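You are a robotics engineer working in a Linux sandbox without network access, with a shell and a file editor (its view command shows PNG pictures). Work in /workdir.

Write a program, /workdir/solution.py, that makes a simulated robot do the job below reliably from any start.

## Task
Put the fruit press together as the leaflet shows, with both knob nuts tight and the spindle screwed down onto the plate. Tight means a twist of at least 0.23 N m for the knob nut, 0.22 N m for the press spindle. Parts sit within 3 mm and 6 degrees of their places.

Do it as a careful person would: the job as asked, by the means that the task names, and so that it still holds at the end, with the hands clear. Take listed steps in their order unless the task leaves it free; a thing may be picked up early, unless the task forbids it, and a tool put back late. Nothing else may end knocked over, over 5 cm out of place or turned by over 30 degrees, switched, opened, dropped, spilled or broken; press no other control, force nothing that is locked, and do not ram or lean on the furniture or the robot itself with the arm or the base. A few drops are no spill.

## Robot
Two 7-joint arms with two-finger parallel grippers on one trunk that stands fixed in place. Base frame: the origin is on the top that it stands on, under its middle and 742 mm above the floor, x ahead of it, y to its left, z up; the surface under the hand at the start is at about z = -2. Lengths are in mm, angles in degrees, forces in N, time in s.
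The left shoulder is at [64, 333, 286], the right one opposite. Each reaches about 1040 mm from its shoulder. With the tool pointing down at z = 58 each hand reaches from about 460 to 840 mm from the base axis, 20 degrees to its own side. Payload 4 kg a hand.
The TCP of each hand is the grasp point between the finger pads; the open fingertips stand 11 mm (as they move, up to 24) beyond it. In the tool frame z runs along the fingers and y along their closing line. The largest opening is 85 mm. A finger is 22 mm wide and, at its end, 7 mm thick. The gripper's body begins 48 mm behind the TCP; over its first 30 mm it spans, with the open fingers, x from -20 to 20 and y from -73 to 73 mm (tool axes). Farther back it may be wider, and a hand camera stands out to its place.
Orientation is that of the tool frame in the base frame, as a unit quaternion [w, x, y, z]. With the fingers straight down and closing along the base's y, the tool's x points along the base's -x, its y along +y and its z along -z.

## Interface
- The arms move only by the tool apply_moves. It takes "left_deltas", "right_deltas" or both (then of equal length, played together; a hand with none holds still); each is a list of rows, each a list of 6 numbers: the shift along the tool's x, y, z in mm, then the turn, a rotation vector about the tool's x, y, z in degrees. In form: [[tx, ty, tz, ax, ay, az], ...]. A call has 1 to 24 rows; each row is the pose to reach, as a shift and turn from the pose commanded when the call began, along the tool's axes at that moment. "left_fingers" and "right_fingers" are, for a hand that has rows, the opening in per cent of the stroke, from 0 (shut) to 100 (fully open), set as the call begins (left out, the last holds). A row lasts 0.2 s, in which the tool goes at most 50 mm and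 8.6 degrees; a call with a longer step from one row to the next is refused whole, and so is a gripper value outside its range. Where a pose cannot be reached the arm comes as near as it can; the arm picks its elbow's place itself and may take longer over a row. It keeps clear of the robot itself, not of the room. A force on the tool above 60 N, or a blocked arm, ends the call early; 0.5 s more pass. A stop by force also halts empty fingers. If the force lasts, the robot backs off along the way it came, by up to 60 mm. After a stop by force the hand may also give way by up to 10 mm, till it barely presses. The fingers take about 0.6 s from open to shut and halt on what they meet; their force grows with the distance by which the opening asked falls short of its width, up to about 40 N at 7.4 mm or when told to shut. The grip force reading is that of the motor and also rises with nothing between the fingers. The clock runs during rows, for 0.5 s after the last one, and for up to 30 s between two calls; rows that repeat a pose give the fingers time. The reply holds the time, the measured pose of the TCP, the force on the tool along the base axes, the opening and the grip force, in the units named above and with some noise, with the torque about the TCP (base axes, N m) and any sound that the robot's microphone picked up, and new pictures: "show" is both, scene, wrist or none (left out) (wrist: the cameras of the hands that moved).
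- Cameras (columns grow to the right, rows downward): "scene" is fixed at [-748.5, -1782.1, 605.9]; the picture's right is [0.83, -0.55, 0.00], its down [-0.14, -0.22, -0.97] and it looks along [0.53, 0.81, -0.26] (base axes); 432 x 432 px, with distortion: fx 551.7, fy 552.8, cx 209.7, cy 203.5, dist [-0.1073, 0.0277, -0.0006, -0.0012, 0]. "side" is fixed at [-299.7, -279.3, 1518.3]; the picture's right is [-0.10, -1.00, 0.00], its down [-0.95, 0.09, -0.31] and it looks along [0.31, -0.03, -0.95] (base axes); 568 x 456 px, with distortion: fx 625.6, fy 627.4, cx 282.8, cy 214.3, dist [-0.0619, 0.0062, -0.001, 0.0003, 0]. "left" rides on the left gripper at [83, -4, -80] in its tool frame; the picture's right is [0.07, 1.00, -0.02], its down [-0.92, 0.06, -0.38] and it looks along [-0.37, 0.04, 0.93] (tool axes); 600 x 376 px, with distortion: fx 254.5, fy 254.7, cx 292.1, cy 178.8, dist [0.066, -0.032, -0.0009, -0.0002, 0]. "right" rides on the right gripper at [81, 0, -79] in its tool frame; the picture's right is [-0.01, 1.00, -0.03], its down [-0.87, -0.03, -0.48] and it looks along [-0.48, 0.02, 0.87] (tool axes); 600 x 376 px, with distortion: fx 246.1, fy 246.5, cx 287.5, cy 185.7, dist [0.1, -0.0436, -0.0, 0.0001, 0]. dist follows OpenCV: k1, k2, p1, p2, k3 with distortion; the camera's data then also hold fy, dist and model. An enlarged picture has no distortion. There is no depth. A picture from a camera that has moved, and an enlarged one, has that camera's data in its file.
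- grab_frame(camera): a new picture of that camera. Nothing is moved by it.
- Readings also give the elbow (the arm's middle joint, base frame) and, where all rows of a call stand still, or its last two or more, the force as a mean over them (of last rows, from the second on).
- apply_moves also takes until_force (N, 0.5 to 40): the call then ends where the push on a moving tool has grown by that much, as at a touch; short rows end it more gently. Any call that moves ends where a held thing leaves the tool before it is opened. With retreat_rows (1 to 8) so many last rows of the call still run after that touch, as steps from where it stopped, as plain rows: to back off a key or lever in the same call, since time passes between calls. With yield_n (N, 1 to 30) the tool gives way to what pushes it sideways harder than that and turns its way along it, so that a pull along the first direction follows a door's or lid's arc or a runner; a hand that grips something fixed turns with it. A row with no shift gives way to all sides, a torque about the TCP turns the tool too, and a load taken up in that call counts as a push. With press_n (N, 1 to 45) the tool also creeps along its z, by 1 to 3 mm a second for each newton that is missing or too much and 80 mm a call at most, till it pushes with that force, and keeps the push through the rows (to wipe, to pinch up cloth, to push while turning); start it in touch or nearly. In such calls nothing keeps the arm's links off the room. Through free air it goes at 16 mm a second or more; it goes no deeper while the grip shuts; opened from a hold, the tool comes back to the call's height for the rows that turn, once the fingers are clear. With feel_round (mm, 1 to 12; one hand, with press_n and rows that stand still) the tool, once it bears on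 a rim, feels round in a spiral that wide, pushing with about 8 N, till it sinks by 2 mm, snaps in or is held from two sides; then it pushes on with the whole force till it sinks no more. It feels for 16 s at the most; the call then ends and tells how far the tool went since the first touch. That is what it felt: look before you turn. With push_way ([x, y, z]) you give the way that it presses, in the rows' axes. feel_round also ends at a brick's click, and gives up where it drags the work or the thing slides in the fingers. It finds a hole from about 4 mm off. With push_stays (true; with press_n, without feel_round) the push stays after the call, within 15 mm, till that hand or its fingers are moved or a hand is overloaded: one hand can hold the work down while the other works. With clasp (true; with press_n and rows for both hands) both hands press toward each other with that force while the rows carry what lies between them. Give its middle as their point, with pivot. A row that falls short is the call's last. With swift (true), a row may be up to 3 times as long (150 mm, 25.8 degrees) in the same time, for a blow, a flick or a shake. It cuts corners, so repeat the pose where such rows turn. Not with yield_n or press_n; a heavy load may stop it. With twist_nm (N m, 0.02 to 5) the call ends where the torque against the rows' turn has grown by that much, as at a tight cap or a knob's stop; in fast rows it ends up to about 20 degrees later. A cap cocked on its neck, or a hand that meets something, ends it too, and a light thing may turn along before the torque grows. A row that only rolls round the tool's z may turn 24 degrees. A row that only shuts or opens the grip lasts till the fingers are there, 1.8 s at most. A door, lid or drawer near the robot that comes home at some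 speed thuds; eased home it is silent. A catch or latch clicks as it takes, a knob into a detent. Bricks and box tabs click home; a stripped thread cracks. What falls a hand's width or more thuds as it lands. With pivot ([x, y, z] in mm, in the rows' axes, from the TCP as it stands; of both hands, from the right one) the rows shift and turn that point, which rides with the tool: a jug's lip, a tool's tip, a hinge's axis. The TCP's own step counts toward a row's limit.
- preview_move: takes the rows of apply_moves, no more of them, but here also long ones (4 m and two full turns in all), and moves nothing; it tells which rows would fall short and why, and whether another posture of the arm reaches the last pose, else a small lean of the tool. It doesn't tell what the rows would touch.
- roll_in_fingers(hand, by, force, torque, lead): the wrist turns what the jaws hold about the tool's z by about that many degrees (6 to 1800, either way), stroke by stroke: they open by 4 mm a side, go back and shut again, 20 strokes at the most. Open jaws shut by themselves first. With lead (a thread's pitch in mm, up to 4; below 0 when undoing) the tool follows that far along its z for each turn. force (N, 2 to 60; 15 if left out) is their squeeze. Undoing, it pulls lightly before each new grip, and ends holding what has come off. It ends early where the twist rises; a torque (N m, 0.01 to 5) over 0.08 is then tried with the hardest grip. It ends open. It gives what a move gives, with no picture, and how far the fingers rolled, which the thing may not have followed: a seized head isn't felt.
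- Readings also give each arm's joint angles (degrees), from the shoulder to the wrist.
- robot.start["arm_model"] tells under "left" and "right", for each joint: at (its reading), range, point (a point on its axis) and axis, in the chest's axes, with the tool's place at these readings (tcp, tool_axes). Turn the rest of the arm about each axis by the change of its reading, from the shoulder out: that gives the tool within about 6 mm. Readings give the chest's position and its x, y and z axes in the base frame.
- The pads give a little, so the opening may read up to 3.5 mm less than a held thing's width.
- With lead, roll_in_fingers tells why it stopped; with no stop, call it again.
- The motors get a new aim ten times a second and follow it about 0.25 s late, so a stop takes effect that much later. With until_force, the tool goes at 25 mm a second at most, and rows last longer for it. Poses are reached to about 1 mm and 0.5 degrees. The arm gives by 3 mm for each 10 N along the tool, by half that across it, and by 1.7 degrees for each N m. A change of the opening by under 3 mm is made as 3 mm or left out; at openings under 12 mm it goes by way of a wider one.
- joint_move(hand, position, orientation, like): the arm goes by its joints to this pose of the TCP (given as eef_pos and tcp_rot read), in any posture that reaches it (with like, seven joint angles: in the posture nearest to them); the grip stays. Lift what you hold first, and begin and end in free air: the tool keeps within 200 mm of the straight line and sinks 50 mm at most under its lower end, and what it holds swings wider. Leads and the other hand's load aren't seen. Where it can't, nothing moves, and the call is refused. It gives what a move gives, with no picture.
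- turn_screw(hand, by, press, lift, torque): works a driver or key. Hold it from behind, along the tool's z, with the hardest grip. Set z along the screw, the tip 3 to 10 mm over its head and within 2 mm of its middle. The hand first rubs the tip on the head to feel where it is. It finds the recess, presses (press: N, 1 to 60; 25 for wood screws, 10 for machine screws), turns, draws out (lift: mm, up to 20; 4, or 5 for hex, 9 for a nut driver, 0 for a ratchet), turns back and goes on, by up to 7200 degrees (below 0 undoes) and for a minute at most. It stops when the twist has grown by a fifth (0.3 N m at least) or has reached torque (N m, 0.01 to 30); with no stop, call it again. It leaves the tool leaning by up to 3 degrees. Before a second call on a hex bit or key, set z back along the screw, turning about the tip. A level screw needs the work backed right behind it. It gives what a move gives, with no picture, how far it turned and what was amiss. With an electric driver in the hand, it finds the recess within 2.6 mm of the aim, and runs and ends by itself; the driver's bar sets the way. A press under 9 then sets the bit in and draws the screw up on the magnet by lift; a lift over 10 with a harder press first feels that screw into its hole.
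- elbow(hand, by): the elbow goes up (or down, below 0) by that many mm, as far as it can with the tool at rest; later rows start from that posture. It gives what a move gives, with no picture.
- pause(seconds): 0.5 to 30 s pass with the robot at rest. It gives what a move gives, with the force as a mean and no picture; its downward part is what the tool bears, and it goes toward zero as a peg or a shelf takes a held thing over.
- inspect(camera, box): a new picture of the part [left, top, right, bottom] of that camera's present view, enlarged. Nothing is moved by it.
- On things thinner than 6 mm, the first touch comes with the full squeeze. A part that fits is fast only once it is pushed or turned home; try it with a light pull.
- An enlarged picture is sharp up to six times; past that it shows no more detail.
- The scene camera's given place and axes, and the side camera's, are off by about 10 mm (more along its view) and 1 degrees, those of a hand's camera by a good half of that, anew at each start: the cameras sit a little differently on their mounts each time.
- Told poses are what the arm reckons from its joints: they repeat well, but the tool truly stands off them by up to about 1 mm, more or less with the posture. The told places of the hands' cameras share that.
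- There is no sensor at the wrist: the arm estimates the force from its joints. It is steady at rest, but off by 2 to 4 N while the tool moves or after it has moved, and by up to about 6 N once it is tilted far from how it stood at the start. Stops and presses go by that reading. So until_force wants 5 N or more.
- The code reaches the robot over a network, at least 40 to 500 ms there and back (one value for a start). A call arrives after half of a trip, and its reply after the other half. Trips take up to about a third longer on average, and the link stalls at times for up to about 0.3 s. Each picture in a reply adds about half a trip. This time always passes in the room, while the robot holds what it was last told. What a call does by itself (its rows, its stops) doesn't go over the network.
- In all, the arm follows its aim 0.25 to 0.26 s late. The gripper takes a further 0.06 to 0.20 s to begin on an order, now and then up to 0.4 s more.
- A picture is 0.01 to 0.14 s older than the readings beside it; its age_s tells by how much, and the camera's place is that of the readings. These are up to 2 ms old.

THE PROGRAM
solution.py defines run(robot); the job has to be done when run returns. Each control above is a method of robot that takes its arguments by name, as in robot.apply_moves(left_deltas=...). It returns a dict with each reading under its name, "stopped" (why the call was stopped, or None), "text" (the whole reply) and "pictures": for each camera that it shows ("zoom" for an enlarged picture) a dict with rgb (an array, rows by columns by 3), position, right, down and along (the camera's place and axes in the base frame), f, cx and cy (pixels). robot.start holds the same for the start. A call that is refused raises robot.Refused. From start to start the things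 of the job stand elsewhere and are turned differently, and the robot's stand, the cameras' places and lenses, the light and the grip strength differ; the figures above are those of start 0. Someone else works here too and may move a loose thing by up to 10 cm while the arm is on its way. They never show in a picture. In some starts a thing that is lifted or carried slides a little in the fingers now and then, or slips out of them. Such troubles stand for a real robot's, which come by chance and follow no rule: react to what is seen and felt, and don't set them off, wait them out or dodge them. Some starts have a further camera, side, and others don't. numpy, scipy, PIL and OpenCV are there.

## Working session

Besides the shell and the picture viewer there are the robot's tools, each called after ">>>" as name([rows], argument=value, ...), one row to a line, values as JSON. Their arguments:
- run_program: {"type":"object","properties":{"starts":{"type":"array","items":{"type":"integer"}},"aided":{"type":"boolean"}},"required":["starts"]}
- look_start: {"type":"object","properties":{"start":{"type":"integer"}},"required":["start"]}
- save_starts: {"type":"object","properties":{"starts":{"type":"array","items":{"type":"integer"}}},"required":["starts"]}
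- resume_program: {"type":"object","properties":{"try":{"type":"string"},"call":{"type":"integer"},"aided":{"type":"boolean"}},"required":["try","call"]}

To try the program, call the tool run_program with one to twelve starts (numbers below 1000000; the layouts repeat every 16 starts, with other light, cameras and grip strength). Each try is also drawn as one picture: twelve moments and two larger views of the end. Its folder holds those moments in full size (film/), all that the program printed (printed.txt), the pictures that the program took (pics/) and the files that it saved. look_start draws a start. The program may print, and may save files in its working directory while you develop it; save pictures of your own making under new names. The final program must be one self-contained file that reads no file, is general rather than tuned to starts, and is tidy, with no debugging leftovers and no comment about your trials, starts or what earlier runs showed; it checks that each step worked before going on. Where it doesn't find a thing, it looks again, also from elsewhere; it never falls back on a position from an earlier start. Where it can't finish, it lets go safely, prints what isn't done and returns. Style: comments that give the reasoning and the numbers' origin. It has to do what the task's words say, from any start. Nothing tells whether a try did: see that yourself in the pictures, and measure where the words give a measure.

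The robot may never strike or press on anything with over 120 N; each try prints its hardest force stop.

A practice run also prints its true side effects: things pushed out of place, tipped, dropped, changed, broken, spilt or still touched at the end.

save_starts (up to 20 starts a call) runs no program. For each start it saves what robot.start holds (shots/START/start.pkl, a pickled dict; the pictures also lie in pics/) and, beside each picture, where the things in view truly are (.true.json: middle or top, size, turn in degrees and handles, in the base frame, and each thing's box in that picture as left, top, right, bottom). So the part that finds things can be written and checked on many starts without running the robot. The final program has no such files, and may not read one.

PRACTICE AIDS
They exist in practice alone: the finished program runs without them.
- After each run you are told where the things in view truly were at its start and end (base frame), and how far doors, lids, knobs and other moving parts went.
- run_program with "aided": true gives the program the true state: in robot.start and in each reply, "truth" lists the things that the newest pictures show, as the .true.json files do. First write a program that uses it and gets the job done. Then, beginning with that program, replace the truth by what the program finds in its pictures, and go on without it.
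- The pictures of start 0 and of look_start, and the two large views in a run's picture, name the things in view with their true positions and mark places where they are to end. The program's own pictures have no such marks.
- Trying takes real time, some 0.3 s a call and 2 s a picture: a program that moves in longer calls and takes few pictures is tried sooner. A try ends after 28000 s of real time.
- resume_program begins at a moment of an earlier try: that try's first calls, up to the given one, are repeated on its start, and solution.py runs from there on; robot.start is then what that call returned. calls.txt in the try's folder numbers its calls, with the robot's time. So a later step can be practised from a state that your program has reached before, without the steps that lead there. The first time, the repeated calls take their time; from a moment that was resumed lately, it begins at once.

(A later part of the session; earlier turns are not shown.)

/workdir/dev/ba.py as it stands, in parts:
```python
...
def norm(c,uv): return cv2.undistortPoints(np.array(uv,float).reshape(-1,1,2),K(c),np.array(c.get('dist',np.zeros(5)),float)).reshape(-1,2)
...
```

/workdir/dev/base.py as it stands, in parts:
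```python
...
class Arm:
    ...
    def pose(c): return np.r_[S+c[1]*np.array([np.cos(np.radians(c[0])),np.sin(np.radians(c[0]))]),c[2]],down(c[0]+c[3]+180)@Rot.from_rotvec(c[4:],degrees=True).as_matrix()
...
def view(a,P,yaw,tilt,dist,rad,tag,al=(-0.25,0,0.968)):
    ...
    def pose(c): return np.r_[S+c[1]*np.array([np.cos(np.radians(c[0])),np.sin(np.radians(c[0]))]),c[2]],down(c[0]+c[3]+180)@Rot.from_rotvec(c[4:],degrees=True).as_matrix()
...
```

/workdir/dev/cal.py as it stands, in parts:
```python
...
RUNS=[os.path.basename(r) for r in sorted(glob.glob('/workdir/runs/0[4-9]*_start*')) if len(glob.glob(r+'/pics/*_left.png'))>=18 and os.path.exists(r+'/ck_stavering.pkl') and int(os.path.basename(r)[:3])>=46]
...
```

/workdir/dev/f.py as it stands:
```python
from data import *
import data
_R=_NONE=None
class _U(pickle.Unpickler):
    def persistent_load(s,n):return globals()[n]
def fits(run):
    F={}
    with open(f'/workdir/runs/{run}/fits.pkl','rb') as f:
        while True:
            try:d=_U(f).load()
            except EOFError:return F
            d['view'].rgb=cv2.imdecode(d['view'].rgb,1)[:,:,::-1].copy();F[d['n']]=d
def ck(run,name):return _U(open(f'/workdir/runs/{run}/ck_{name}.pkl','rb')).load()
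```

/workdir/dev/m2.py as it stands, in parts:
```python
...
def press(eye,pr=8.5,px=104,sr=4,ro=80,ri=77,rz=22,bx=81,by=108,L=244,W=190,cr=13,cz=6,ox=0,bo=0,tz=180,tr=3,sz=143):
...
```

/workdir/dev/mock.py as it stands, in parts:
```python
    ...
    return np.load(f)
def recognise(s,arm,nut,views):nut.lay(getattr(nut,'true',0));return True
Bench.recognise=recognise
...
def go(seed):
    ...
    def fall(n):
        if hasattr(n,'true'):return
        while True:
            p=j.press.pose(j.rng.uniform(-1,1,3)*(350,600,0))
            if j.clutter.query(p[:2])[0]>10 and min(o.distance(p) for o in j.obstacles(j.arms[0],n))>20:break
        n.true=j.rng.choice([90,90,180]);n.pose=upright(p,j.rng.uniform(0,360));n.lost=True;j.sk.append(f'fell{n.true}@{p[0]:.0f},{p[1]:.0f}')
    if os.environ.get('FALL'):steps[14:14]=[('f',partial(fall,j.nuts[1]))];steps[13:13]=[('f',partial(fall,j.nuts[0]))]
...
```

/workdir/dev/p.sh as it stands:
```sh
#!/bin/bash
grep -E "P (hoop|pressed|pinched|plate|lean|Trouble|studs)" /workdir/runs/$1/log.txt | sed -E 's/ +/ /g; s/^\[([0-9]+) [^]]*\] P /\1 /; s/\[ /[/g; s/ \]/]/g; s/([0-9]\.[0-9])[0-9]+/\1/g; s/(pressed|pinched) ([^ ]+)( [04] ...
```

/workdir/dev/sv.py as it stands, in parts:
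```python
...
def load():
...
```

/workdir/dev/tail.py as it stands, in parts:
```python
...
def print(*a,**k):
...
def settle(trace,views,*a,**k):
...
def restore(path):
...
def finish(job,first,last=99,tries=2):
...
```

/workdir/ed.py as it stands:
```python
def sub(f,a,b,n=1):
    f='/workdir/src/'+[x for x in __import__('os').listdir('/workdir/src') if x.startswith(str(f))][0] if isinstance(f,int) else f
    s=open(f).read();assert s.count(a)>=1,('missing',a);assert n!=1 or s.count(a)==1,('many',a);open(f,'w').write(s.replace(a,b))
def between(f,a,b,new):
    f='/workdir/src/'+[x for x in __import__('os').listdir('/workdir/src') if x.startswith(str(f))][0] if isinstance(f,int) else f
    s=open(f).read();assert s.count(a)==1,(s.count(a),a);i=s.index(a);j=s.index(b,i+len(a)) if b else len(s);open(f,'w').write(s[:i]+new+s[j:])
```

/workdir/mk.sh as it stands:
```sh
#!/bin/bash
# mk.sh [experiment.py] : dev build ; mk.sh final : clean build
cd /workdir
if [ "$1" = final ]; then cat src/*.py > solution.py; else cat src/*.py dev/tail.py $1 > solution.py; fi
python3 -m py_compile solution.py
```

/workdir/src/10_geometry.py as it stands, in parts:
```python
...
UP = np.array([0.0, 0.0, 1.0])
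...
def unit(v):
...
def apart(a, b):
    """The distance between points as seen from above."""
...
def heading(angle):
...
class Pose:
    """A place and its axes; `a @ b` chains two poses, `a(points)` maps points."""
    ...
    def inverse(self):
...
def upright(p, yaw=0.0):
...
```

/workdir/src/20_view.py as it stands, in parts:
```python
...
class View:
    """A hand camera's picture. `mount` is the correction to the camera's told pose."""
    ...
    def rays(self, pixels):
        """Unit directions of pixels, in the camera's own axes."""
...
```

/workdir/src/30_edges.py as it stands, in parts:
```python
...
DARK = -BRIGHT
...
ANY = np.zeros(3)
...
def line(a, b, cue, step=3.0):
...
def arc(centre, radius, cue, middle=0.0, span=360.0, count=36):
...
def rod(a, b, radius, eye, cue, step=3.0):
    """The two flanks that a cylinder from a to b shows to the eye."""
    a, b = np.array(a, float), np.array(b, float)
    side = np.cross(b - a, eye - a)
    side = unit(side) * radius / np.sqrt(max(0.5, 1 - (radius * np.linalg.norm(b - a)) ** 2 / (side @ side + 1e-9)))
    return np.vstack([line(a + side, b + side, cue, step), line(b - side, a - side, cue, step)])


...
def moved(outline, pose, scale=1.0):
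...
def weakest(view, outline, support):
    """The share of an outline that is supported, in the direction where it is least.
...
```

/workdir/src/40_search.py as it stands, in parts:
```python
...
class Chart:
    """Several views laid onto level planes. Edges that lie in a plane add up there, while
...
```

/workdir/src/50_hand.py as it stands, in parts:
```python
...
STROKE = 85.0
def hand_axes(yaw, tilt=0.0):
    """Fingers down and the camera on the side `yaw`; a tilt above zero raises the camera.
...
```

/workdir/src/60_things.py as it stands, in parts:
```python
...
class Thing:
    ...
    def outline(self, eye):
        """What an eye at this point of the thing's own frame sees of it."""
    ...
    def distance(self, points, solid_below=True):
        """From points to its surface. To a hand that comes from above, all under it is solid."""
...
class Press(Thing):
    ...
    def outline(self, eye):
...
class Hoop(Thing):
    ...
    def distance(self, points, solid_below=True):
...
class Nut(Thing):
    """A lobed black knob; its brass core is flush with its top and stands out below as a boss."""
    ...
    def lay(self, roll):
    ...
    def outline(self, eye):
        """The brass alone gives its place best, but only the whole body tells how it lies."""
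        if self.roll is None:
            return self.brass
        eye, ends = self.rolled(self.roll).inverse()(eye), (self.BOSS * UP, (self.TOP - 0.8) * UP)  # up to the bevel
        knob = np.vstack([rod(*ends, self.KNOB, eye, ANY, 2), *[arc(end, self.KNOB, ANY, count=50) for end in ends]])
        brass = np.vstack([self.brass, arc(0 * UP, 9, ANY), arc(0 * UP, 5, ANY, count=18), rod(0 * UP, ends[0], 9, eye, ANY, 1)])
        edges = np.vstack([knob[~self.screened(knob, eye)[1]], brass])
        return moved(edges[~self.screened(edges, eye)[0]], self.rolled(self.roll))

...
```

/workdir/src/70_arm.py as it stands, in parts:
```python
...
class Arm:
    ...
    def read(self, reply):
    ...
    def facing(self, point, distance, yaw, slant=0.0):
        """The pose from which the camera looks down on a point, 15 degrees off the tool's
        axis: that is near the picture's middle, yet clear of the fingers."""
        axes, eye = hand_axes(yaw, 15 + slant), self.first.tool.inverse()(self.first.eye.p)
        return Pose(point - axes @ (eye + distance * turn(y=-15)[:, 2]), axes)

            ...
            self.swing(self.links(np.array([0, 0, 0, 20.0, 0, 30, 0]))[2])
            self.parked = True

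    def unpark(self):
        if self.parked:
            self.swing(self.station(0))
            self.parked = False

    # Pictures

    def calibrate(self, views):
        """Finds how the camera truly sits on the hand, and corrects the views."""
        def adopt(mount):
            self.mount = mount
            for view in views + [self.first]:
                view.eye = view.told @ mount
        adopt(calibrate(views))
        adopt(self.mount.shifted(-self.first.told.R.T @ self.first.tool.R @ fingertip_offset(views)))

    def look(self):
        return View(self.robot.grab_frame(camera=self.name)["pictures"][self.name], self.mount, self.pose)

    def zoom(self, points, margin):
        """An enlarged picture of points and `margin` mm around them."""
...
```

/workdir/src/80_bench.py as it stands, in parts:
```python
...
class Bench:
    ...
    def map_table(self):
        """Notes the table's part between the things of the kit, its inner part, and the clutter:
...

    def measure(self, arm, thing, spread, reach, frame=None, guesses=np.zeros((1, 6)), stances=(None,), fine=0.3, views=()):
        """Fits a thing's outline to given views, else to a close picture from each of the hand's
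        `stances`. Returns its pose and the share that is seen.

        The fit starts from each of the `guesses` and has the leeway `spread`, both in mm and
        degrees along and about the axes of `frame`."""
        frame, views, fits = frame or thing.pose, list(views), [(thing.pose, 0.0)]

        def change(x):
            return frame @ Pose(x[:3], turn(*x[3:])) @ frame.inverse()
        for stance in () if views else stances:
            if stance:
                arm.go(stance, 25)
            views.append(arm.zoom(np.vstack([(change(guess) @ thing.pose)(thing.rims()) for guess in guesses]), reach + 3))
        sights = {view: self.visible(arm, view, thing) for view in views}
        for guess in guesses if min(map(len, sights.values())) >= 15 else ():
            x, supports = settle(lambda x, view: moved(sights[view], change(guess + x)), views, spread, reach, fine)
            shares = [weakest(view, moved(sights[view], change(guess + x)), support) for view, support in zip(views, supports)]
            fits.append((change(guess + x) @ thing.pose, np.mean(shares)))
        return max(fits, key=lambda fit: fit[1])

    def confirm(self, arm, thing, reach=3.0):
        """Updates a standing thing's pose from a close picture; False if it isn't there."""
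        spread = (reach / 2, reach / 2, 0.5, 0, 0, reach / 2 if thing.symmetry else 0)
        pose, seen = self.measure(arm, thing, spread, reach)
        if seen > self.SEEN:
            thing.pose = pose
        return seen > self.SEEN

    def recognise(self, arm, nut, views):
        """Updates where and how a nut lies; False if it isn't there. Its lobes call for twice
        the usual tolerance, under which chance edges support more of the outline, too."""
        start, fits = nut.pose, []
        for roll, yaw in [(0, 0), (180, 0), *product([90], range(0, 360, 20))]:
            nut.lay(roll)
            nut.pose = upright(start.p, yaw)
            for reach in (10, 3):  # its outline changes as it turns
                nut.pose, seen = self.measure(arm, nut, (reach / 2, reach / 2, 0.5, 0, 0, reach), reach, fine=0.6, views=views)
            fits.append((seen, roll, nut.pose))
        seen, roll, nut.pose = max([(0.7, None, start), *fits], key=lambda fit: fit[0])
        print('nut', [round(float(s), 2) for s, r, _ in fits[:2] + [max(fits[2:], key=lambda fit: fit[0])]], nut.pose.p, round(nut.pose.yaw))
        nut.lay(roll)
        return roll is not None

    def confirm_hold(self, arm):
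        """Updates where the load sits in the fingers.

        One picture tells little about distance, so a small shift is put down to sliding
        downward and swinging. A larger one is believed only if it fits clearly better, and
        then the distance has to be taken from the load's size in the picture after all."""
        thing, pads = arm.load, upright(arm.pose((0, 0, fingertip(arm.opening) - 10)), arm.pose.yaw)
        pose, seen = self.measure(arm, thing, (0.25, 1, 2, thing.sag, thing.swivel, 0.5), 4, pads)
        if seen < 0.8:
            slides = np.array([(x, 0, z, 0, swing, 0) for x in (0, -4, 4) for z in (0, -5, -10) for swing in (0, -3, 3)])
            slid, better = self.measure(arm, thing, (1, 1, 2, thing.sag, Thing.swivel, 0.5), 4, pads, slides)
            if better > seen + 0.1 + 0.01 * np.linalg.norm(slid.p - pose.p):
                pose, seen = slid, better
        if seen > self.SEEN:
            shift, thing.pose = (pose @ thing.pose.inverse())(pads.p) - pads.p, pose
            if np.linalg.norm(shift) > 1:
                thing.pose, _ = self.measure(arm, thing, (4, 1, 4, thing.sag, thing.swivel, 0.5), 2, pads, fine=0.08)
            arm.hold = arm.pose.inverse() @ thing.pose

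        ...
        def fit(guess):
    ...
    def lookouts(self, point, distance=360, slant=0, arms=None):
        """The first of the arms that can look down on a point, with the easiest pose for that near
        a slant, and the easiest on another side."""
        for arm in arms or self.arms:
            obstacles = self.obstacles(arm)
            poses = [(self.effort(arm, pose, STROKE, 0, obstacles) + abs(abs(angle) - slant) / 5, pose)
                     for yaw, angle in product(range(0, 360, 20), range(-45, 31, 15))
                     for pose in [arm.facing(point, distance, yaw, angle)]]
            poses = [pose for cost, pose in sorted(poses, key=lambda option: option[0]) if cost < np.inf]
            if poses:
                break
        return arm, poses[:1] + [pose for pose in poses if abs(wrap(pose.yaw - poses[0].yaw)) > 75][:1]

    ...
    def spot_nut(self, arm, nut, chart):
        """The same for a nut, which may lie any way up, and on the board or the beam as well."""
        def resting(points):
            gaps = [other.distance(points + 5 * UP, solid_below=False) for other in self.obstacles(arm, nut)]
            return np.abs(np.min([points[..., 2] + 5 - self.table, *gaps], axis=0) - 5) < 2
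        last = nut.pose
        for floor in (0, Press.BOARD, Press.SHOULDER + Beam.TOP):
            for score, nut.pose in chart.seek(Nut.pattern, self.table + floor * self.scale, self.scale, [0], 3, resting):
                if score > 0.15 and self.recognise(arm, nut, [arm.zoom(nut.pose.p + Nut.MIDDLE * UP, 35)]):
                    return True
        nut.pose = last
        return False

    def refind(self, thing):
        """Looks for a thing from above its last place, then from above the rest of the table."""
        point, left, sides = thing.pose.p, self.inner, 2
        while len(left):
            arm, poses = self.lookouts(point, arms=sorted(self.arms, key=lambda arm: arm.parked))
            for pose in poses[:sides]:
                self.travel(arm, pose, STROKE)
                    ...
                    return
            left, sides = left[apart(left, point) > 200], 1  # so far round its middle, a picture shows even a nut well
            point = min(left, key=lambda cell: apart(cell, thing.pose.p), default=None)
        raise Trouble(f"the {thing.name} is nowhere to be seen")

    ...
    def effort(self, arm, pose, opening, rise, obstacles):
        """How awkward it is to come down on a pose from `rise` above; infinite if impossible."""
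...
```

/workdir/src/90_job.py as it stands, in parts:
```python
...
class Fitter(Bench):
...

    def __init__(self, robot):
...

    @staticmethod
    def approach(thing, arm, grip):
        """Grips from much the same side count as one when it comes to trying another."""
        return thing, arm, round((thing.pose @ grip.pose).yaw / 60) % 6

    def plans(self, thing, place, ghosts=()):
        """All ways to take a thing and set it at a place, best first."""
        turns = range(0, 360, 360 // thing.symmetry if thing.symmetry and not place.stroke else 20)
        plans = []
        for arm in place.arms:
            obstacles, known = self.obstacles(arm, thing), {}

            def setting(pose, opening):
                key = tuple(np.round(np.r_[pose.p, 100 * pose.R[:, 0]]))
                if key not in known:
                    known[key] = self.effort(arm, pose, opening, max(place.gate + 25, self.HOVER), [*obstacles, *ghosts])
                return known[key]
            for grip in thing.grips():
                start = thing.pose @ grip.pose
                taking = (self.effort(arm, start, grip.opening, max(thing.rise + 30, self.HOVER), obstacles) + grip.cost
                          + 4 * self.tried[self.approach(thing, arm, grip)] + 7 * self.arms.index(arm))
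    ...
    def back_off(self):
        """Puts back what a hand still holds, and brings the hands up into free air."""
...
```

>>> resume_program(try="062_start2", call=312, aided=true)

```text
start 2: the program ran to its end; ended at 903 s after 127 calls; force stops 0; side effects: fp plate was dropped, not set down; fp beam was dropped, not set down; picture: runs/065_start2/film.png
truly, at the start (base frame, mm): stave ring middle [361.0, 482.0, 10.0], turned -93.0 degrees; stave middle [199.0, 136.0, 59.0], turned 47.0 degrees; stave middle [166.0, 101.0, 59.0], turned 47.0 degrees; stave middle [133.0, 66.0, 59.0], turned 50.0 degrees; stave middle [100.0, 31.0, 59.0], turned 42.0 degrees; stave middle [242.0, 95.0, 59.0], turned -133.0 degrees; stave middle [209.0, 60.0, 59.0], turned -133.0 degrees; stave middle [176.0, 25.0, 59.0], turned -133.0 degrees; stave middle [144.0, -10.0, 59.0], turned -133.0 degrees; iron hoop middle [334.0, -195.0, 9.0], turned -114.0 degrees; pressing plate middle [521.0, 636.0, 48.0], turned -102.0 degrees; cross beam middle [194.0, 442.0, 14.0], turned -97.0 degrees; knob nut middle [238.0, 705.0, 8.0], turned -90.0 degrees; knob nut middle [430.0, 670.0, 8.0], turned -83.0 degrees; press spindle middle [498.0, -45.0, 51.0], turned 33.0 degrees; spindle block middle [498.0, -45.0, 19.0], turned -115.0 degrees
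truly, at the end (base frame, mm): stave ring middle [361.0, 482.0, 10.0], turned -93.0 degrees; stave middle [199.0, 136.0, 59.0], turned 47.0 degrees; stave middle [166.0, 101.0, 59.0], turned 47.0 degrees; stave middle [133.0, 66.0, 59.0], turned 50.0 degrees; stave middle [100.0, 31.0, 59.0], turned 42.0 degrees; stave middle [242.0, 95.0, 59.0], turned -133.0 degrees; stave middle [209.0, 60.0, 59.0], turned -133.0 degrees; stave middle [176.0, 25.0, 59.0], turned -133.0 degrees; stave middle [144.0, -10.0, 59.0], turned -133.0 degrees; iron hoop middle [334.0, -195.0, 9.0], turned -114.0 degrees; pressing plate middle [551.0, 577.0, 48.0], turned -115.0 degrees; cross beam middle [241.0, 435.0, 14.0], turned -104.0 degrees; knob nut middle [458.0, 412.0, 8.0], turned -23.0 degrees; knob nut middle [240.0, -45.0, 8.0], turned -157.0 degrees; press spindle middle [498.0, -45.0, 51.0], turned 33.0 degrees; stave rack middle [171.0, 63.0, 9.0], turned -133.0 degrees
nut [0.21, 0.17, 0.49] [316.   631.    -0.82] 0
nut [0.25, 0.18, 0.51] [604.   597.    -0.82] 0
nut [0.01, 0.17, 0.3] [432.   457.    -0.82] 0
nut [0.27, 0.19, 0.39] [286.   531.    18.96] 0
nut [0.16, 0.2, 0.48] [328.   349.    18.96] 0
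nut [0.1, 0.09, 0.18] [270.   467.    18.96] 0
nut [0.21, 0.35, 0.53] [604.   597.    -0.82] 0
nut [0.06, 0.16, 0.32] [210.   167.    -0.82] 0
nut [0.05, 0.08, 0.25] [434.   459.    -0.82] 0
nut [0.17, 0.18, 0.48] [328.   349.    18.96] 0
nut [0.28, 0.2, 0.41] [286.   531.    18.96] 0
nut [0.17, 0.17, 0.39] [238.   339.    18.96] 0
nut [0.05, 0.05, 0.14] [122.   310.    -0.82] 0
nut [0.03, 0.18, 0.43] [218.   160.    -0.82] 0
nut [0.27, 0.32, 0.52] [302.   208.    18.96] 0
nut [0.33, 0.22, 0.47] [462.   316.    18.96] 0
nut [0.26, 0.23, 0.38] [320.   334.    18.96] 0
nut [0.23, 0.36, 0.98] [309.99 639.49  -0.83] -14
nut [0.4, 0.34, 0.93] [310.14 639.92  -1.29] -12
nut [0.87, 0.88, 0.59] [457.55 411.22  -0.87] 12
nut [0.94, 0.77, 0.46] [457.88 411.18  -1.15] -2
nut [0.35, 0.39, 0.94] [128.47 833.97  -0.87] 150
nut [0.4, 0.37, 0.97] [128.74 835.22  -1.  ] 148
nut [0.9, 0.9, 0.5] [239.49 -46.38  -0.87] -1
nut [0.95, 0.77, 0.43] [239.4  -45.81  -1.31] 1
```

```bash
cd /workdir && sed -i 's/n.true=j.rng.choice(\[90,90,180\])/n.true=int(j.rng.choice([90,90,180]))/' dev/mock.py; ls runs/065_start2/pics/*.png | head -16 | xargs -n1 basename | tr '\n' ' '; python3 mont.py v/a.png 3 0.6 $(ls runs/065_start2/pics/*_left.png | head -2) $(ls runs/065_start2/pics/*zoom*.png | head -1)
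```

```text
358_left.png 359_zoom.png 360_zoom.png 361_zoom.png 362_zoom.png 363_zoom.png 364_zoom.png 368_left.png 369_zoom.png 370_zoom.png 371_zoom.png 372_zoom.png 373_zoom.png 374_zoom.png 377_left.png 378_zoom.png 
```

View /workdir/v/a.png

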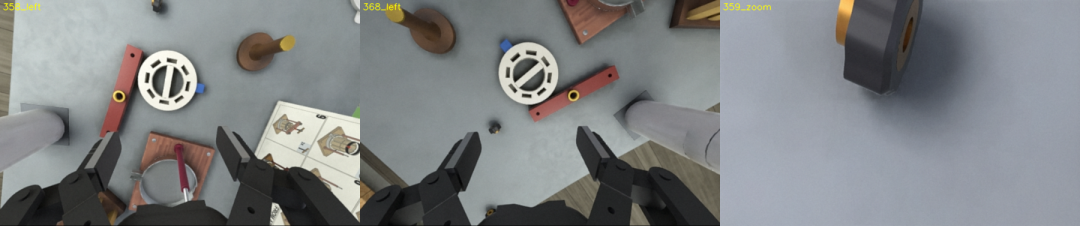

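```bash
cd /workdir && python3 - <<'E'
from ed import *
sub(80,'''        point, left, sides = thing.pose.p, self.inner, 2
''','''        point, left = thing.pose.p, self.inner
''')
sub(80,'''poses[:sides]:''','''poses:''')
sub(80,'''            left, sides = left[apart(left, point) > 200], 1  # so far round its middle, a picture shows even a nut well
''','''            left = left[apart(left, point) > 190]  # what the two pictures show between them, past the fingers
''')
E
cat > dev/x.py <<'E'
def main(robot):
    job=restore('/workdir/runs/060_start27/ck_knobnut1.pkl')
    for a in job.arms:a.aim=a.pose
    job.chart=Chart([],(-160,-950),(900,950));job.chart.bare=lambda z:np.load('/workdir/dev/bare11.npy');job.map_table()
    n=job.nuts[0];n.lost=True;n.pose=Pose(job.arms[0].pose.p);job.back_off()
    finish(job,13)
E
./mk.sh dev/x.py
```

```text
(no output)
```

>>> resume_program(try="060_start27", call=557, aided=true)

```text
start 27: the program ran to its end; ended at 1133 s after 92 calls; force stops 0; side effects: none; picture: runs/066_start27/film.png
truly, at the start (base frame, mm): stave ring middle [232.0, -472.0, 5.0], turned -61.0 degrees; stave middle [191.0, -167.0, 53.0], turned 102.0 degrees; stave middle [200.0, -212.0, 53.0], turned 102.0 degrees; stave middle [209.0, -257.0, 53.0], turned 102.0 degrees; stave middle [219.0, -303.0, 53.0], turned 102.0 degrees; stave middle [247.0, -155.0, 53.0], turned -78.0 degrees; stave middle [257.0, -200.0, 53.0], turned -78.0 degrees; stave middle [266.0, -246.0, 53.0], turned -78.0 degrees; stave middle [276.0, -291.0, 53.0], turned -78.0 degrees; iron hoop middle [411.0, 219.0, 4.0], turned -39.0 degrees; pressing plate middle [364.0, 338.0, 42.0], turned -100.0 degrees; cross beam middle [127.0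, 122.0, 9.0], turned -77.0 degrees; knob nut middle [167.0, 274.0, 2.0], turned -90.0 degrees; knob nut middle [111.0, 403.0, 2.0], turned -98.0 degrees; press spindle middle [437.0, -336.0, 44.0], turned 177.0 degrees; spindle block middle [437.0, -336.0, 14.0], turned -101.0 degrees
truly, at the end (base frame, mm): 
Trouble with knob nut 1: the knob nut has to be looked for
Trouble with knob nut 1: the knob nut has to be looked for
left ['knob nut 1', 'knob nut 2', 'the spindle']
```

```bash
cd /workdir && cat dev/l.sh; grep -v "^\S* \S* P nut \[0.[0-5][0-9]*, 0.[0-5][0-9]*, 0.[0-5]" runs/066_start27/log.txt | sed 's/ F \[.*q3/ q3/; s/  */ /g' | cut -c1-130 | tail -22; python3 mont.py v/a.png 4 0.5 $(ls runs/066_start27/pics/*zoom*.png | tail -3)
```

```text
#!/bin/bash
# l.sh run pattern before after [nth]: compact log excerpt
L=/workdir/runs/$1/log.txt; a=$(grep -n "$2" $L | sed -n "${5:-1}p" | cut -d: -f1); sed -n "$((a-($3))),$((a+$4))p" $L | sed -E "s/'push_way': \[[^]]*\]//; s/ +/ /g; s/(left|right)_fingers/f/; s/\.0([],])/\1/g; s/-0([],])/0\1/g; s/, /,/g; s/ [0-9]+s\]/]/; s/apply //; s/ q3.* q7 [-0-9.]+//; s/'//g" | cut -c1-170
[70 1065s] P nut [0.24, 0.11, 0.68] [384. 90. -5.61] 0
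[71 1065s] P nut [0.22, 0.09, 0.73] [367.82 68.98 -5.53] 141
[72 1075s] joint r -> [357.8, 78.1, 218.1] q3 0.3 q7 21.6 
[73 1077s] apply r (10, [73.1, 10.0, 85.8, 0.0, 0.0, 0.0]) {'right_fingers': 100.0} -> [371.3, 96.1, 107.7] q3 0.0 q7 19.8 
[75 1079s] apply r (5, [-73.1, -10.0, -85.8, 0.0, 0.0, 0.0]) -> [357.3, 78.4, 218.5] q3 -0.2 q7 20.9 
[76 1086s] joint r -> [289.4, 99.3, 218.9] q3 1.8 q7 -113.1 
[77 1089s] apply r (12, [-71.7, 0.0, 124.1, 0.0, 0.0, 0.0]) {'right_fingers': 100.0} -> [289.3, 99.3, 75.1] q3 3.6 q7 -125.5 
[78 1089s] P Trouble with knob nut 1: the knob nut has to be looked for
[79 1093s] apply r (4, [0.0, 0.0, 0.0, 0.0, 0.0, 0.0]) {'right_fingers': 100.0} -> [289.3, 99.2, 75.0] q3 3.6 q7 -125.5 
[80 1096s] apply r (13, [35.0, 0.0, -60.6, 0.0, 0.0, 0.0]) -> [289.2, 99.0, 145.0] q3 2.3 q7 -119.5 
[81 1098s] apply r (4, [36.7, 0.0, -63.5, 0.0, 0.0, 0.0]) -> [289.2, 98.4, 218.9] q3 1.5 q7 -113.2 
[82 1108s] joint r -> [377.2, 9.1, 254.1] q3 -2.5 q7 67.8 
[83 1109s] apply r (2, [0.0, 0.0, 0.0, 0.0, 0.0, 0.0]) {'right_fingers': 100.0} -> [377.1, 9.1, 254.0] q3 -2.5 q7 67.8 
[85 1109s] P nut [0.0, 0.0, 0.89] [ 403.28 -173.07 -5.65] -31
[86 1117s] joint r -> [418.0, -196.8, 218.3] q3 1.2 q7 -47.1 
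[87 1120s] apply r (9, [55.5, 0.0, 96.1, 0.0, 0.0, 0.0]) {'right_fingers': 100.0} -> [418.4, -197.2, 107.2] q3 -0.1 q7 -38.0 
[89 1121s] apply r (4, [-40.5, 0.0, -70.1, 0.0, 0.0, 0.0]) -> [417.7, -196.4, 188.5] q3 1.1 q7 -44.7 
[90 1131s] joint r -> [416.4, -256.3, 188.3] q3 -2.2 q7 129.5 
[91 1133s] apply r (10, [-56.7, 0.0, 98.3, 0.0, 0.0, 0.0]) {'right_fingers': 100.0} -> [416.5, -256.0, 74.2] q3 -4.4 q7 141.8 
[92 1133s] P Trouble with knob nut 1: the knob nut has to be looked for
[92 1133s] P left ['knob nut 1', 'knob nut 2', 'the spindle']
[92 1133s] real 237 cpu 68 MB 233
```

View /workdir/v/a.png

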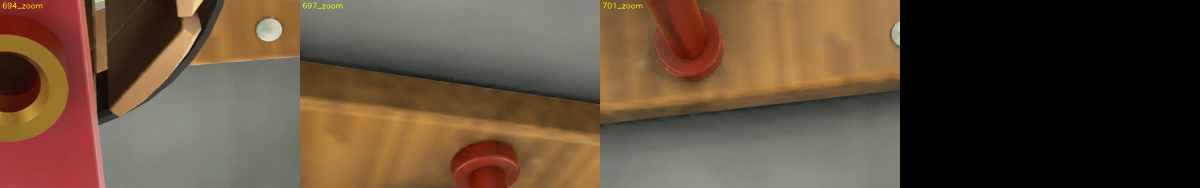

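```bash
cd /workdir && python3 - <<'E'
from ed import *
old=open('src_bak2/80_bench.py').read()
between(80,'''    def measure(self''','''    def confirm(self''',old[old.index('    def measure(self'):old.index('    def confirm(self')])
between(80,'''    def recognise(self''','''    def confirm_hold(self''','''    @staticmethod
    def recognise(nut, views):
        """Updates where and how a nut lies; False if no view shows it well. Its lobes call for
        twice the usual tolerance, under which chance edges support up to half of the outline."""
        start, fits = nut.pose, [([0], None, nut.pose)]
        for roll, yaw in [(0, 0), (180, 0), *product([90], range(0, 360, 20))]:
            nut.lay(roll)
            pose = upright(start.p, yaw)
            for reach in (10, 3):  # its outline changes as it turns
                sights = {view: nut.outline(pose.inverse()(view.eye.p) / nut.scale) for view in views}
                x, supports = settle(lambda x, view: moved(sights[view], pose @ upright(x[:3], x[3]), nut.scale),
                                     views, (reach / 2, reach / 2, 0.5, reach), reach, 0.6)
                pose = pose @ upright(x[:3], x[3])
            fits.append(([weakest(view, moved(sights[view], pose), support) for view, support in zip(views, supports)], roll, pose))
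        _, roll, nut.pose = max(fits, key=lambda fit: sum(fit[0]) * (max(fit[0]) > 0.7))
        print('nut', [np.round(s, 2).tolist() for s, r, _ in fits[1:3] + [max(fits[3:], key=lambda fit: sum(fit[0]))]], nut.pose.p, round(nut.pose.yaw), roll)
        nut.lay(roll)
        return roll is not None

''')
sub(80,"self.recognise(arm, nut,","self.recognise(nut,")
sub(90,"self.recognise(arm, nut,","self.recognise(nut,")
sub('dev/mock.py',"def recognise(s,arm,nut,views)","def recognise(s,nut,views)")
sub(60,'''rod(*ends, self.KNOB, eye, ANY, 2), *[arc(end, self.KNOB, ANY, count=50) for end in ends]])
''','''rod(*ends, self.KNOB, eye, DARK, 2), *[arc(end, self.KNOB, DARK, count=50) for end in ends]])
        inward = np.cross(knob[:, 3:6], self.MIDDLE * UP - knob[:, :3]) * (eye - knob[:, :3])
        knob[:, 3:6] *= np.sign(inward.sum(1, keepdims=True))  # the knob lies to their left from every side
''')
between(80,'''        for arm in arms or self.arms:
            obstacles''','''            poses = [pose for cost, pose in sorted(poses''','''        def cost(pose, angle):
            sight = np.linspace(pose(arm.eye), point, 12)[:-3]
            hidden = any(other.distance(sight, solid_below=False).min() < 12 for other in obstacles)
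            return self.effort(arm, pose, STROKE, 0, obstacles) + abs(abs(angle) - slant) / 5 + 6 * hidden
        for arm in arms or self.arms:
            obstacles = self.obstacles(arm)
            poses = [(cost(pose, angle), pose) for yaw, angle in product(range(0, 360, 20), range(-45, 31, 15))
                     for pose in [arm.facing(point, distance, yaw, angle)]]
''')
sub(70,'''        axes, eye = hand_axes(yaw, 15 + slant), self.first.tool.inverse()(self.first.eye.p)
        return Pose(point - axes @ (eye + distance''','''        axes = hand_axes(yaw, 15 + slant)
        return Pose(point - axes @ (self.eye + distance''')
sub(70,'''    # Pictures

''','''    # Pictures

    @property
    def eye(self):
        """The camera's place in the tool's frame."""
        return self.first.tool.inverse()(self.first.eye.p)

''')
E
cd dev; cat > m.py <<'E'
from cal import *
from f import _U
import data
R=[]
data.print=lambda *a:R.append([s[0] for s in a[1]])
for f in ('063_start2/a','063_start2/b','064_start27/c'):
    d=_U(open(f'../runs/{f}.pkl','rb')).load();j=d['job'];p=d['p'].copy();p[2]=j.table;n=Nut(Pose(p),j.scale)
    for v,_ in d['V']:n.pose=Pose(p+(6,-6,0));j.recognise(n,[v])
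    print(f,*['/'.join(f'{100*x:.0f}' for x in r) for r in R[-8:]])
R.clear();arm=j.arms[0]
for f in sorted(glob.glob('../runs/066_start27/pics/*zoom.png')):
    d=json.load(open(f[:-3]+'json'));d['rgb']=cv2.imread(f)[:,:,::-1].copy();v=View(d,arm.mount,Pose())
    ray=v.eye.R@v.rays(v.size/2)[0];n.pose=Pose(v.eye.p+ray*(j.table+11-v.eye.p[2])/ray[2]-11*UP);j.recognise(n,[v])
print(np.sort(np.max(R,1))[-8:]);R.clear()
for run in RUNS:
    try:F=fits(run)
    except Exception:continue
    for d in F.values():
        if d['thing'].name=='knob nut' and not d['held'] and d.get('reach')==8 and d['seen']>.5:j.recognise(d['thing'],[d['view']])
R=np.array(R);print(len(R),np.sort(R[:,0])[:5],np.sort(R[:,0]-R[:,1:].max(1))[:8])
E
python3 m.py; cd ..; ./mk.sh dev/x.py
```

```text
063_start2/a 28/23/87 23/17/86 23/19/86 22/22/84 39/35/91 22/41/97 18/33/91 39/28/91
063_start2/b 30/23/51 25/22/86 25/32/48 29/26/48 39/38/94 46/44/92 49/45/95 24/31/98
064_start27/c 77/67/47 76/66/47 79/67/56 78/67/53 71/93/64 69/98/67 77/95/63 76/93/52
[0.31 0.32 0.33 0.43 0.45 0.47 0.47 0.49]
63 [0.76 0.8  0.82 0.82 0.87] [-0.02  0.02  0.04  0.04  0.04  0.04  0.04  0.05]
```

```bash
cd /workdir && python3 - <<'E'
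from ed import *
sub(80,"for reach in (10, 3):  # its","for reach in (18, 8, 3):  # its")
sub(80,"(reach / 2, reach / 2, 0.5, reach)","(reach, reach, 0.5, 6)")
sub(80,"max(fit[0]) > 0.7","max(fit[0]) > 0.65")
sub(30,"side = unit(side) * radius / np.sqrt(max(0.5,","side = unit(side) * radius / np.sqrt(max(0.93,")
E
cd dev; python3 m.py; cd ..; ./mk.sh dev/x.py
```

```text
063_start2/a 29/21/87 23/21/86 28/27/86 23/24/84 39/40/91 34/39/97 32/36/90 39/40/91
063_start2/b 30/37/85 34/34/86 29/33/84 30/26/86 37/49/94 45/45/92 51/46/95 16/31/90
064_start27/c 77/82/46 85/75/46 84/80/55 78/84/54 72/94/54 70/98/65 79/95/53 74/95/52
[0.42 0.42 0.43 0.45 0.45 0.46 0.46 0.53]
63 [0.76 0.81 0.81 0.89 0.89] [-0.02 -0.01  0.03  0.04  0.04  0.05  0.05  0.05]
```

```bash
cd /workdir && python3 - <<'E'
from ed import *
between(30,'''    side = np.cross(b - a, eye - a)''','''    return np.vstack([line(a + side''','''    side = np.cross(unit(b - a), eye - a)
    if side @ side < 2 * radius ** 2:  # seen end on
        return np.empty((0, 9))
    side *= radius / np.sqrt(side @ side - radius ** 2)
''')
E
cd dev; python3 m.py; cd ..; ./mk.sh dev/x.py
```

```text
063_start2/a 25/27/87 25/24/86 27/28/86 22/26/84 39/40/91 34/39/97 32/36/90 39/40/91
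063_start2/b 35/38/85 35/34/86 31/36/84 34/30/86 37/49/94 45/45/92 51/46/95 16/31/90
064_start27/c 94/94/46 93/93/46 96/94/55 94/93/54 72/94/54 70/98/65 79/95/53 74/95/52
[0.42 0.42 0.43 0.45 0.45 0.46 0.46 0.53]
63 [0.76 0.81 0.81 0.87 0.89] [-0.02  0.    0.03  0.04  0.04  0.05  0.05  0.05]
```

>>> resume_program(try="060_start27", call=557, aided=true)

```text
start 27: the program ran to its end; ended at 1814 s after 438 calls; force stops 0; side effects: none; picture: runs/067_start27/film.png
truly, at the start (base frame, mm): stave ring middle [232.0, -472.0, 5.0], turned -61.0 degrees; stave middle [191.0, -167.0, 53.0], turned 102.0 degrees; stave middle [200.0, -212.0, 53.0], turned 102.0 degrees; stave middle [209.0, -257.0, 53.0], turned 102.0 degrees; stave middle [219.0, -303.0, 53.0], turned 102.0 degrees; stave middle [247.0, -155.0, 53.0], turned -78.0 degrees; stave middle [257.0, -200.0, 53.0], turned -78.0 degrees; stave middle [266.0, -246.0, 53.0], turned -78.0 degrees; stave middle [276.0, -291.0, 53.0], turned -78.0 degrees; iron hoop middle [411.0, 219.0, 4.0], turned -39.0 degrees; pressing plate middle [364.0, 338.0, 42.0], turned -100.0 degrees; cross beam middle [127.0, 122.0, 9.0], turned -77.0 degrees; knob nut middle [167.0, 274.0, 2.0], turned -90.0 degrees; knob nut middle [111.0, 403.0, 2.0], turned -98.0 degrees; press spindle middle [437.0, -336.0, 44.0], turned 177.0 degrees; spindle block middle [437.0, -336.0, 14.0], turned -101.0 degrees
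truly, at the end (base frame, mm): stave ring middle [371.0, -58.0, 29.0], turned -80.0 degrees; stave middle [331.0, -102.0, 78.0], turned 144.0 degrees; stave middle [310.0, -68.0, 78.0], turned 100.0 degrees; stave middle [319.0, -30.0, 78.0], turned 55.0 degrees; stave middle [351.0, -10.0, 78.0], turned 10.0 degrees; stave middle [370.0, -110.0, 78.0], turned -170.0 degrees; stave middle [409.0, -52.0, 78.0], turned -80.0 degrees; stave middle [402.0, -89.0, 78.0], turned -124.0 degrees; stave middle [390.0, -18.0, 78.0], turned -35.0 degrees; iron hoop middle [360.0, -59.0, 112.0], turned -11.0 degrees; pressing plate middle [361.0, -59.0, 87.0], turned -131.0 degrees; cross beam middle [362.0, -59.0, 165.0], turned -80.0 degrees; knob nut middle [377.0, -153.0, 180.0], turned -29.0 degrees; knob nut middle [345.0, 35.0, 180.0], turned -96.0 degrees; press spindle middle [362.0, -59.0, 180.0], turned 23.0 degrees; leaflet middle [602.0, -152.0, 130.0], turned -83.0 degrees
Trouble with knob nut 2: the knob nut slipped out of the fingers
left []
END ring:0.5/0 stave8:2.6/2 hoop:0.8/0 plate:0.6/0 beam:1.3/0 nut2:0.8/0 spindle:1.3/0
```

```bash
cd /workdir
L=runs/067_start27/log.txt; grep "TAKE\|P nut.* [0-9]*$" $L | grep -v None | sed 's/  */ /g' | cut -c1-140; dev/l.sh 067_start27 "Trouble with knob nut 2" 4 0 | cut -c1-140; grep "end stave \[" $L | cut -d' ' -f3- | tr '\n' ';'; grep "P lean\|P hoop" runs/060_start27/log.txt | tail -5
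```

```text
[109 1128s] P nut [[0.92], [0.8], [0.66]] [110.67 402.54 -5.82] 5 0
[109 1128s] TAKE knob nut [110.67 402.54 -5.82] left cost 28.6 grip [ 4.51 7.81 28.86] yaw 60 tilt -30
[129 1179s] P nut [[0.24], [0.32], [0.93]] [131.46 395.94 -5.39] 5 90
[141 1228s] P nut [[0.47, 0.38], [0.48, 0.4], [0.98, 0.98]] [130.43 395.96 -6.75] 6 90
[141 1228s] TAKE knob nut [130.43 395.96 -6.75] left cost 31.8 grip [ 8.62 0. 27.59] yaw 0 tilt -40
[177 1304s] P nut [[0.89], [0.9], [0.58]] [172.79 73.54 -5.67] 0 180
[188 1334s] P nut [[0.98, 0.95], [0.64, 0.72], [0.41, 0.47]] [172.69 73.72 -5.73] 0 0
[188 1334s] TAKE knob nut [172.69 73.72 -5.73] right cost 13.2 grip [ 0. 0. 27.3] yaw 140 tilt 0
[329 1610s] TAKE press spindle [ 438. -336. -0.05] right cost 3.2 grip [ 0. 0. 91.78] yaw 180 tilt 0
[119] fit 17 knob nut 0.95 54 x [-0.06 -0.19 0.02 0. 0. 0. ] at [110.74 403.32 -5.81] yaw 4.9 lean 0.0 TRUE-fit [0.3,-0.3,-0.5] tilt 0
[120] l (9,[18.8,0,33,0,0,0]) {until_force: 12} -> [114.2,411.5,22.9] F [-0.7,-0.5,0.7] Tz 0.07 op 44.4 0.1 
[121] l (4,[0,0,0,0,0,0]) {f: 0.0} -> [114.2,411.5,22.9] F [-0.8,-0.5,0.9] Tz 0.07 op 30.0 38.9 
[122] l (7,[-27.5,0,-47.6,0,0,0]) -> [114.4,411.4,66.9] F [-1,-1.3,-1.2] Tz -0.07 op 0.0 26.9 stopped in row 5 (left hand): the held thing l
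[122] P Trouble with knob nut 2: the knob nut slipped out of the fingers
end stave [-0.34 -0.86  0.23] 0;end stave [-0.3   0.01  0.23] 0;end stave [ 0.   -0.26  0.23] 0;end stave [-1.27 -0.94  0.23] 0;end stave [ 0.55 -0.34  0.23] 0;end stave [-2.39 -0.96  0.23] 2;end stave [-0.55 -0.05  0.23] 0;end stave [-0.38 -0.43  0.23] 0;[438 746s] P lean [ 1.34 -0.69 -0.04] -1
[480 807s] P hoop [-0.7   0.04 -0.76] [0.27 0.3 ] [-0.69 -0.44] -0.3
[488 807s] P lean [-2.9  -0.71 -0.1 ] 0
[510 834s] P hoop [-1.22  0.14 -0.38] [0.43 0.08] [-0.85 -0.49] 0.7
[518 834s] P lean [ 0.91 -0.67 -0.02] -1
```

```bash
cd /workdir/dev && cat > st.py <<'E'
from f import *
def hist(runs,angle):
    j=ck(runs[0],'stavering');P=j.press.pose;last=None
    for run in runs:
        for n,d in fits(run).items():
            for t in d['truth']:
                if t['name']=='stave':
                    e=P.inverse()(t['centre'])-j.scale*(55.25*heading(angle)+90*UP)
                    if np.linalg.norm(e)<9:
                        k=(e.round(1).tolist(),t['tilt'])
                        if k!=last:print(run[:3],n,d['thing'].name[-6:],*k,end=' | ')
                        last=k
    print()
if __name__=='__main__':hist(sys.argv[2:],int(sys.argv[1]))
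E
python3 st.py 0 060_start27 067_start27; cd ..; dev/p.sh 060_start27 | cut -c1-150 | tail -16
```

```text
060 33 stave [1.2, 2.5, 0.2] 2 | 060 34 stave [0.9, 0.5, 0.2] 0 | 060 54 stave [0.7, -0.5, 0.2] 0 | 060 101 stave [-0.3, -0.3, 0.2] 0 | 060 110 n hoop [-2.4, -1.0, 0.2] 3 | 060 122 n hoop [-0.1, 0.7, 0.2] 2 | 060 128 n hoop [-1.4, -1.1, 0.2] 2 | 060 166 n hoop [-2.4, -1.0, 0.2] 2 | 
42 studs [376.8 -153.3 181.4] [344.6 34.7 181.6] 0.9 -5.8 0.9; Trouble with the stave ring: the stave ring slipped out of the fingers
359 hoop [-4.1 -4.9 17.7] [1.6 3.5] [-0.5 0.7] -0.3; pressed 44 [5.0 6.9 -21.5]
380 hoop [-2.1 -0.2 -0.5] [0.0 0.3] [-0.6 0.6] -0.5; pressed -179 [3.3 2.6 -0.3]
402 hoop [0.8 1.3 -0.5] [0.5 -0.1] [1.0 1.5] -1.3; pinched tab [-0.1 0.0 0.2]
430 hoop [-0.6 -0.7 -0.3] [-0.3 0.3] [-0.4 -0.4] 0.6; lean [1.3 -0.6 -0.0] -1
480 hoop [-0.7 0.0 -0.7] [0.2 0.3] [-0.6 -0.4] -0.3; lean [-2.9 -0.7 -0.1] 0; pressed 0 [3.6 1.3 1.0]
510 hoop [-1.2 0.1 -0.3] [0.4 0.0] [-0.8 -0.4] 0.7; lean [0.9 -0.6 -0.0] -1; plate True [0.2 0.6 1.5]; Trouble with knob nut 1: the knob nut slipped o
```

```bash
cd /workdir && for n in 1 2 3; do dev/l.sh 060_start27 "P lean" 8 -8 $n; done; dev/l.sh 060_start27 "P lean" -1 12 2 | cut -c1-130; N=$(for n in 1 2 3; do dev/l.sh 060_start27 "P lean" 8 -8 $n | awk '{printf "runs/060_start27/f%03d.jpg ", $3}'; done); python3 mont.py v/a.png 3 0.8 $N
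```

```text
[431] fit 134 stave 0.54 101 x [ 0.01 -0.01 -0.03 0.48 0.62 0.97] at [407.71 -51.06 21.73] yaw 11.3 lean 0.8 TRUE-fit [-1.3,-1.2,1.6] tilt 2
[481] fit 158 stave 0.87 101 x [-0.2 0.02 -0.06 0.12 -1.46 0.37] at [407.38 -51.86 21.49] yaw 9.8 lean 1.5 TRUE-fit [1,-0.3,1.8] tilt 2
[511] fit 172 stave 0.53 101 x [-0.01 -0.01 -0.02 0.43 0.41 0.12] at [407.28 -51.08 21.39] yaw 10.6 lean 0.6 TRUE-fit [-1.7,-1.1,2] tilt 2
[489] r (4,[0,0,0,0,0,0]) {f: 0.0} -> [371.6,-91.8,271.1] F [0.7,-0.2,0.8] Tz 0.06 op 0.0 28.5 
[490] joint r -> [405.2,-51.9,204.7] F [1.1,-0.5,1.3] Tz 0.0 op 0.0 28.2 
[491] r (2,[0,0,0,0,0,0]) {f: 0.0} -> [404.9,-52.2,204.8] F [1,-0.4,1.3] Tz 0.0 op 0.0 28.5 
[492] r (5,[0,0,40,0,0,0]) -> [404.6,-52.6,164.5] F [0.6,0.2,0.7] Tz 0.1 op 0.0 28.3 
[493] r (2,[0,0,8,0,0,0]) -> [404.3,-52.5,156.7] F [-0.9,-1.1,2.7] Tz 0.24 op 0.0 29.3 
[494] r (15,[2.6,1.5,0,0,0,0]) {press_n: 15} -> [408.3,-51.2,155.9] F [-1.9,-1.1,14.4] Tz 0.16 op 0.0 28.3 
[494] P pressed 0 [3.62 1.35 1.01] [-1.9 -1.1 14.4]
[495] r (5,[0.2,0,-49,0,-0.3,-0.1]) -> [407.4,-51.7,198.2] F [0.8,-0.4,0.1] Tz -0.13 op 0.0 29.2 
[496] r (1,[-1,-0.3,0,0,0,0]) -> [407.2,-51.7,198.1] F [0.9,-0.3,0] Tz -0.11 op 0.0 28.9 
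[497] joint r -> [317.5,-101.5,271.4] F [0.2,0.7,0.4] Tz -0.04 op 0.0 28.7 
[498] r (2,[0,0,0,0,0,0]) {f: 100.0} -> [317,-100.7,270.8] F [-0.5,0.4,0.8] Tz 0.0 op 85.2 0.0 
[499] r (4,[43.4,31.8,11.6,0,0,0]) -> [371.3,-91.8,270.9] F [-0.6,1.1,0] Tz 0.25 op 85.2 0.1 
```

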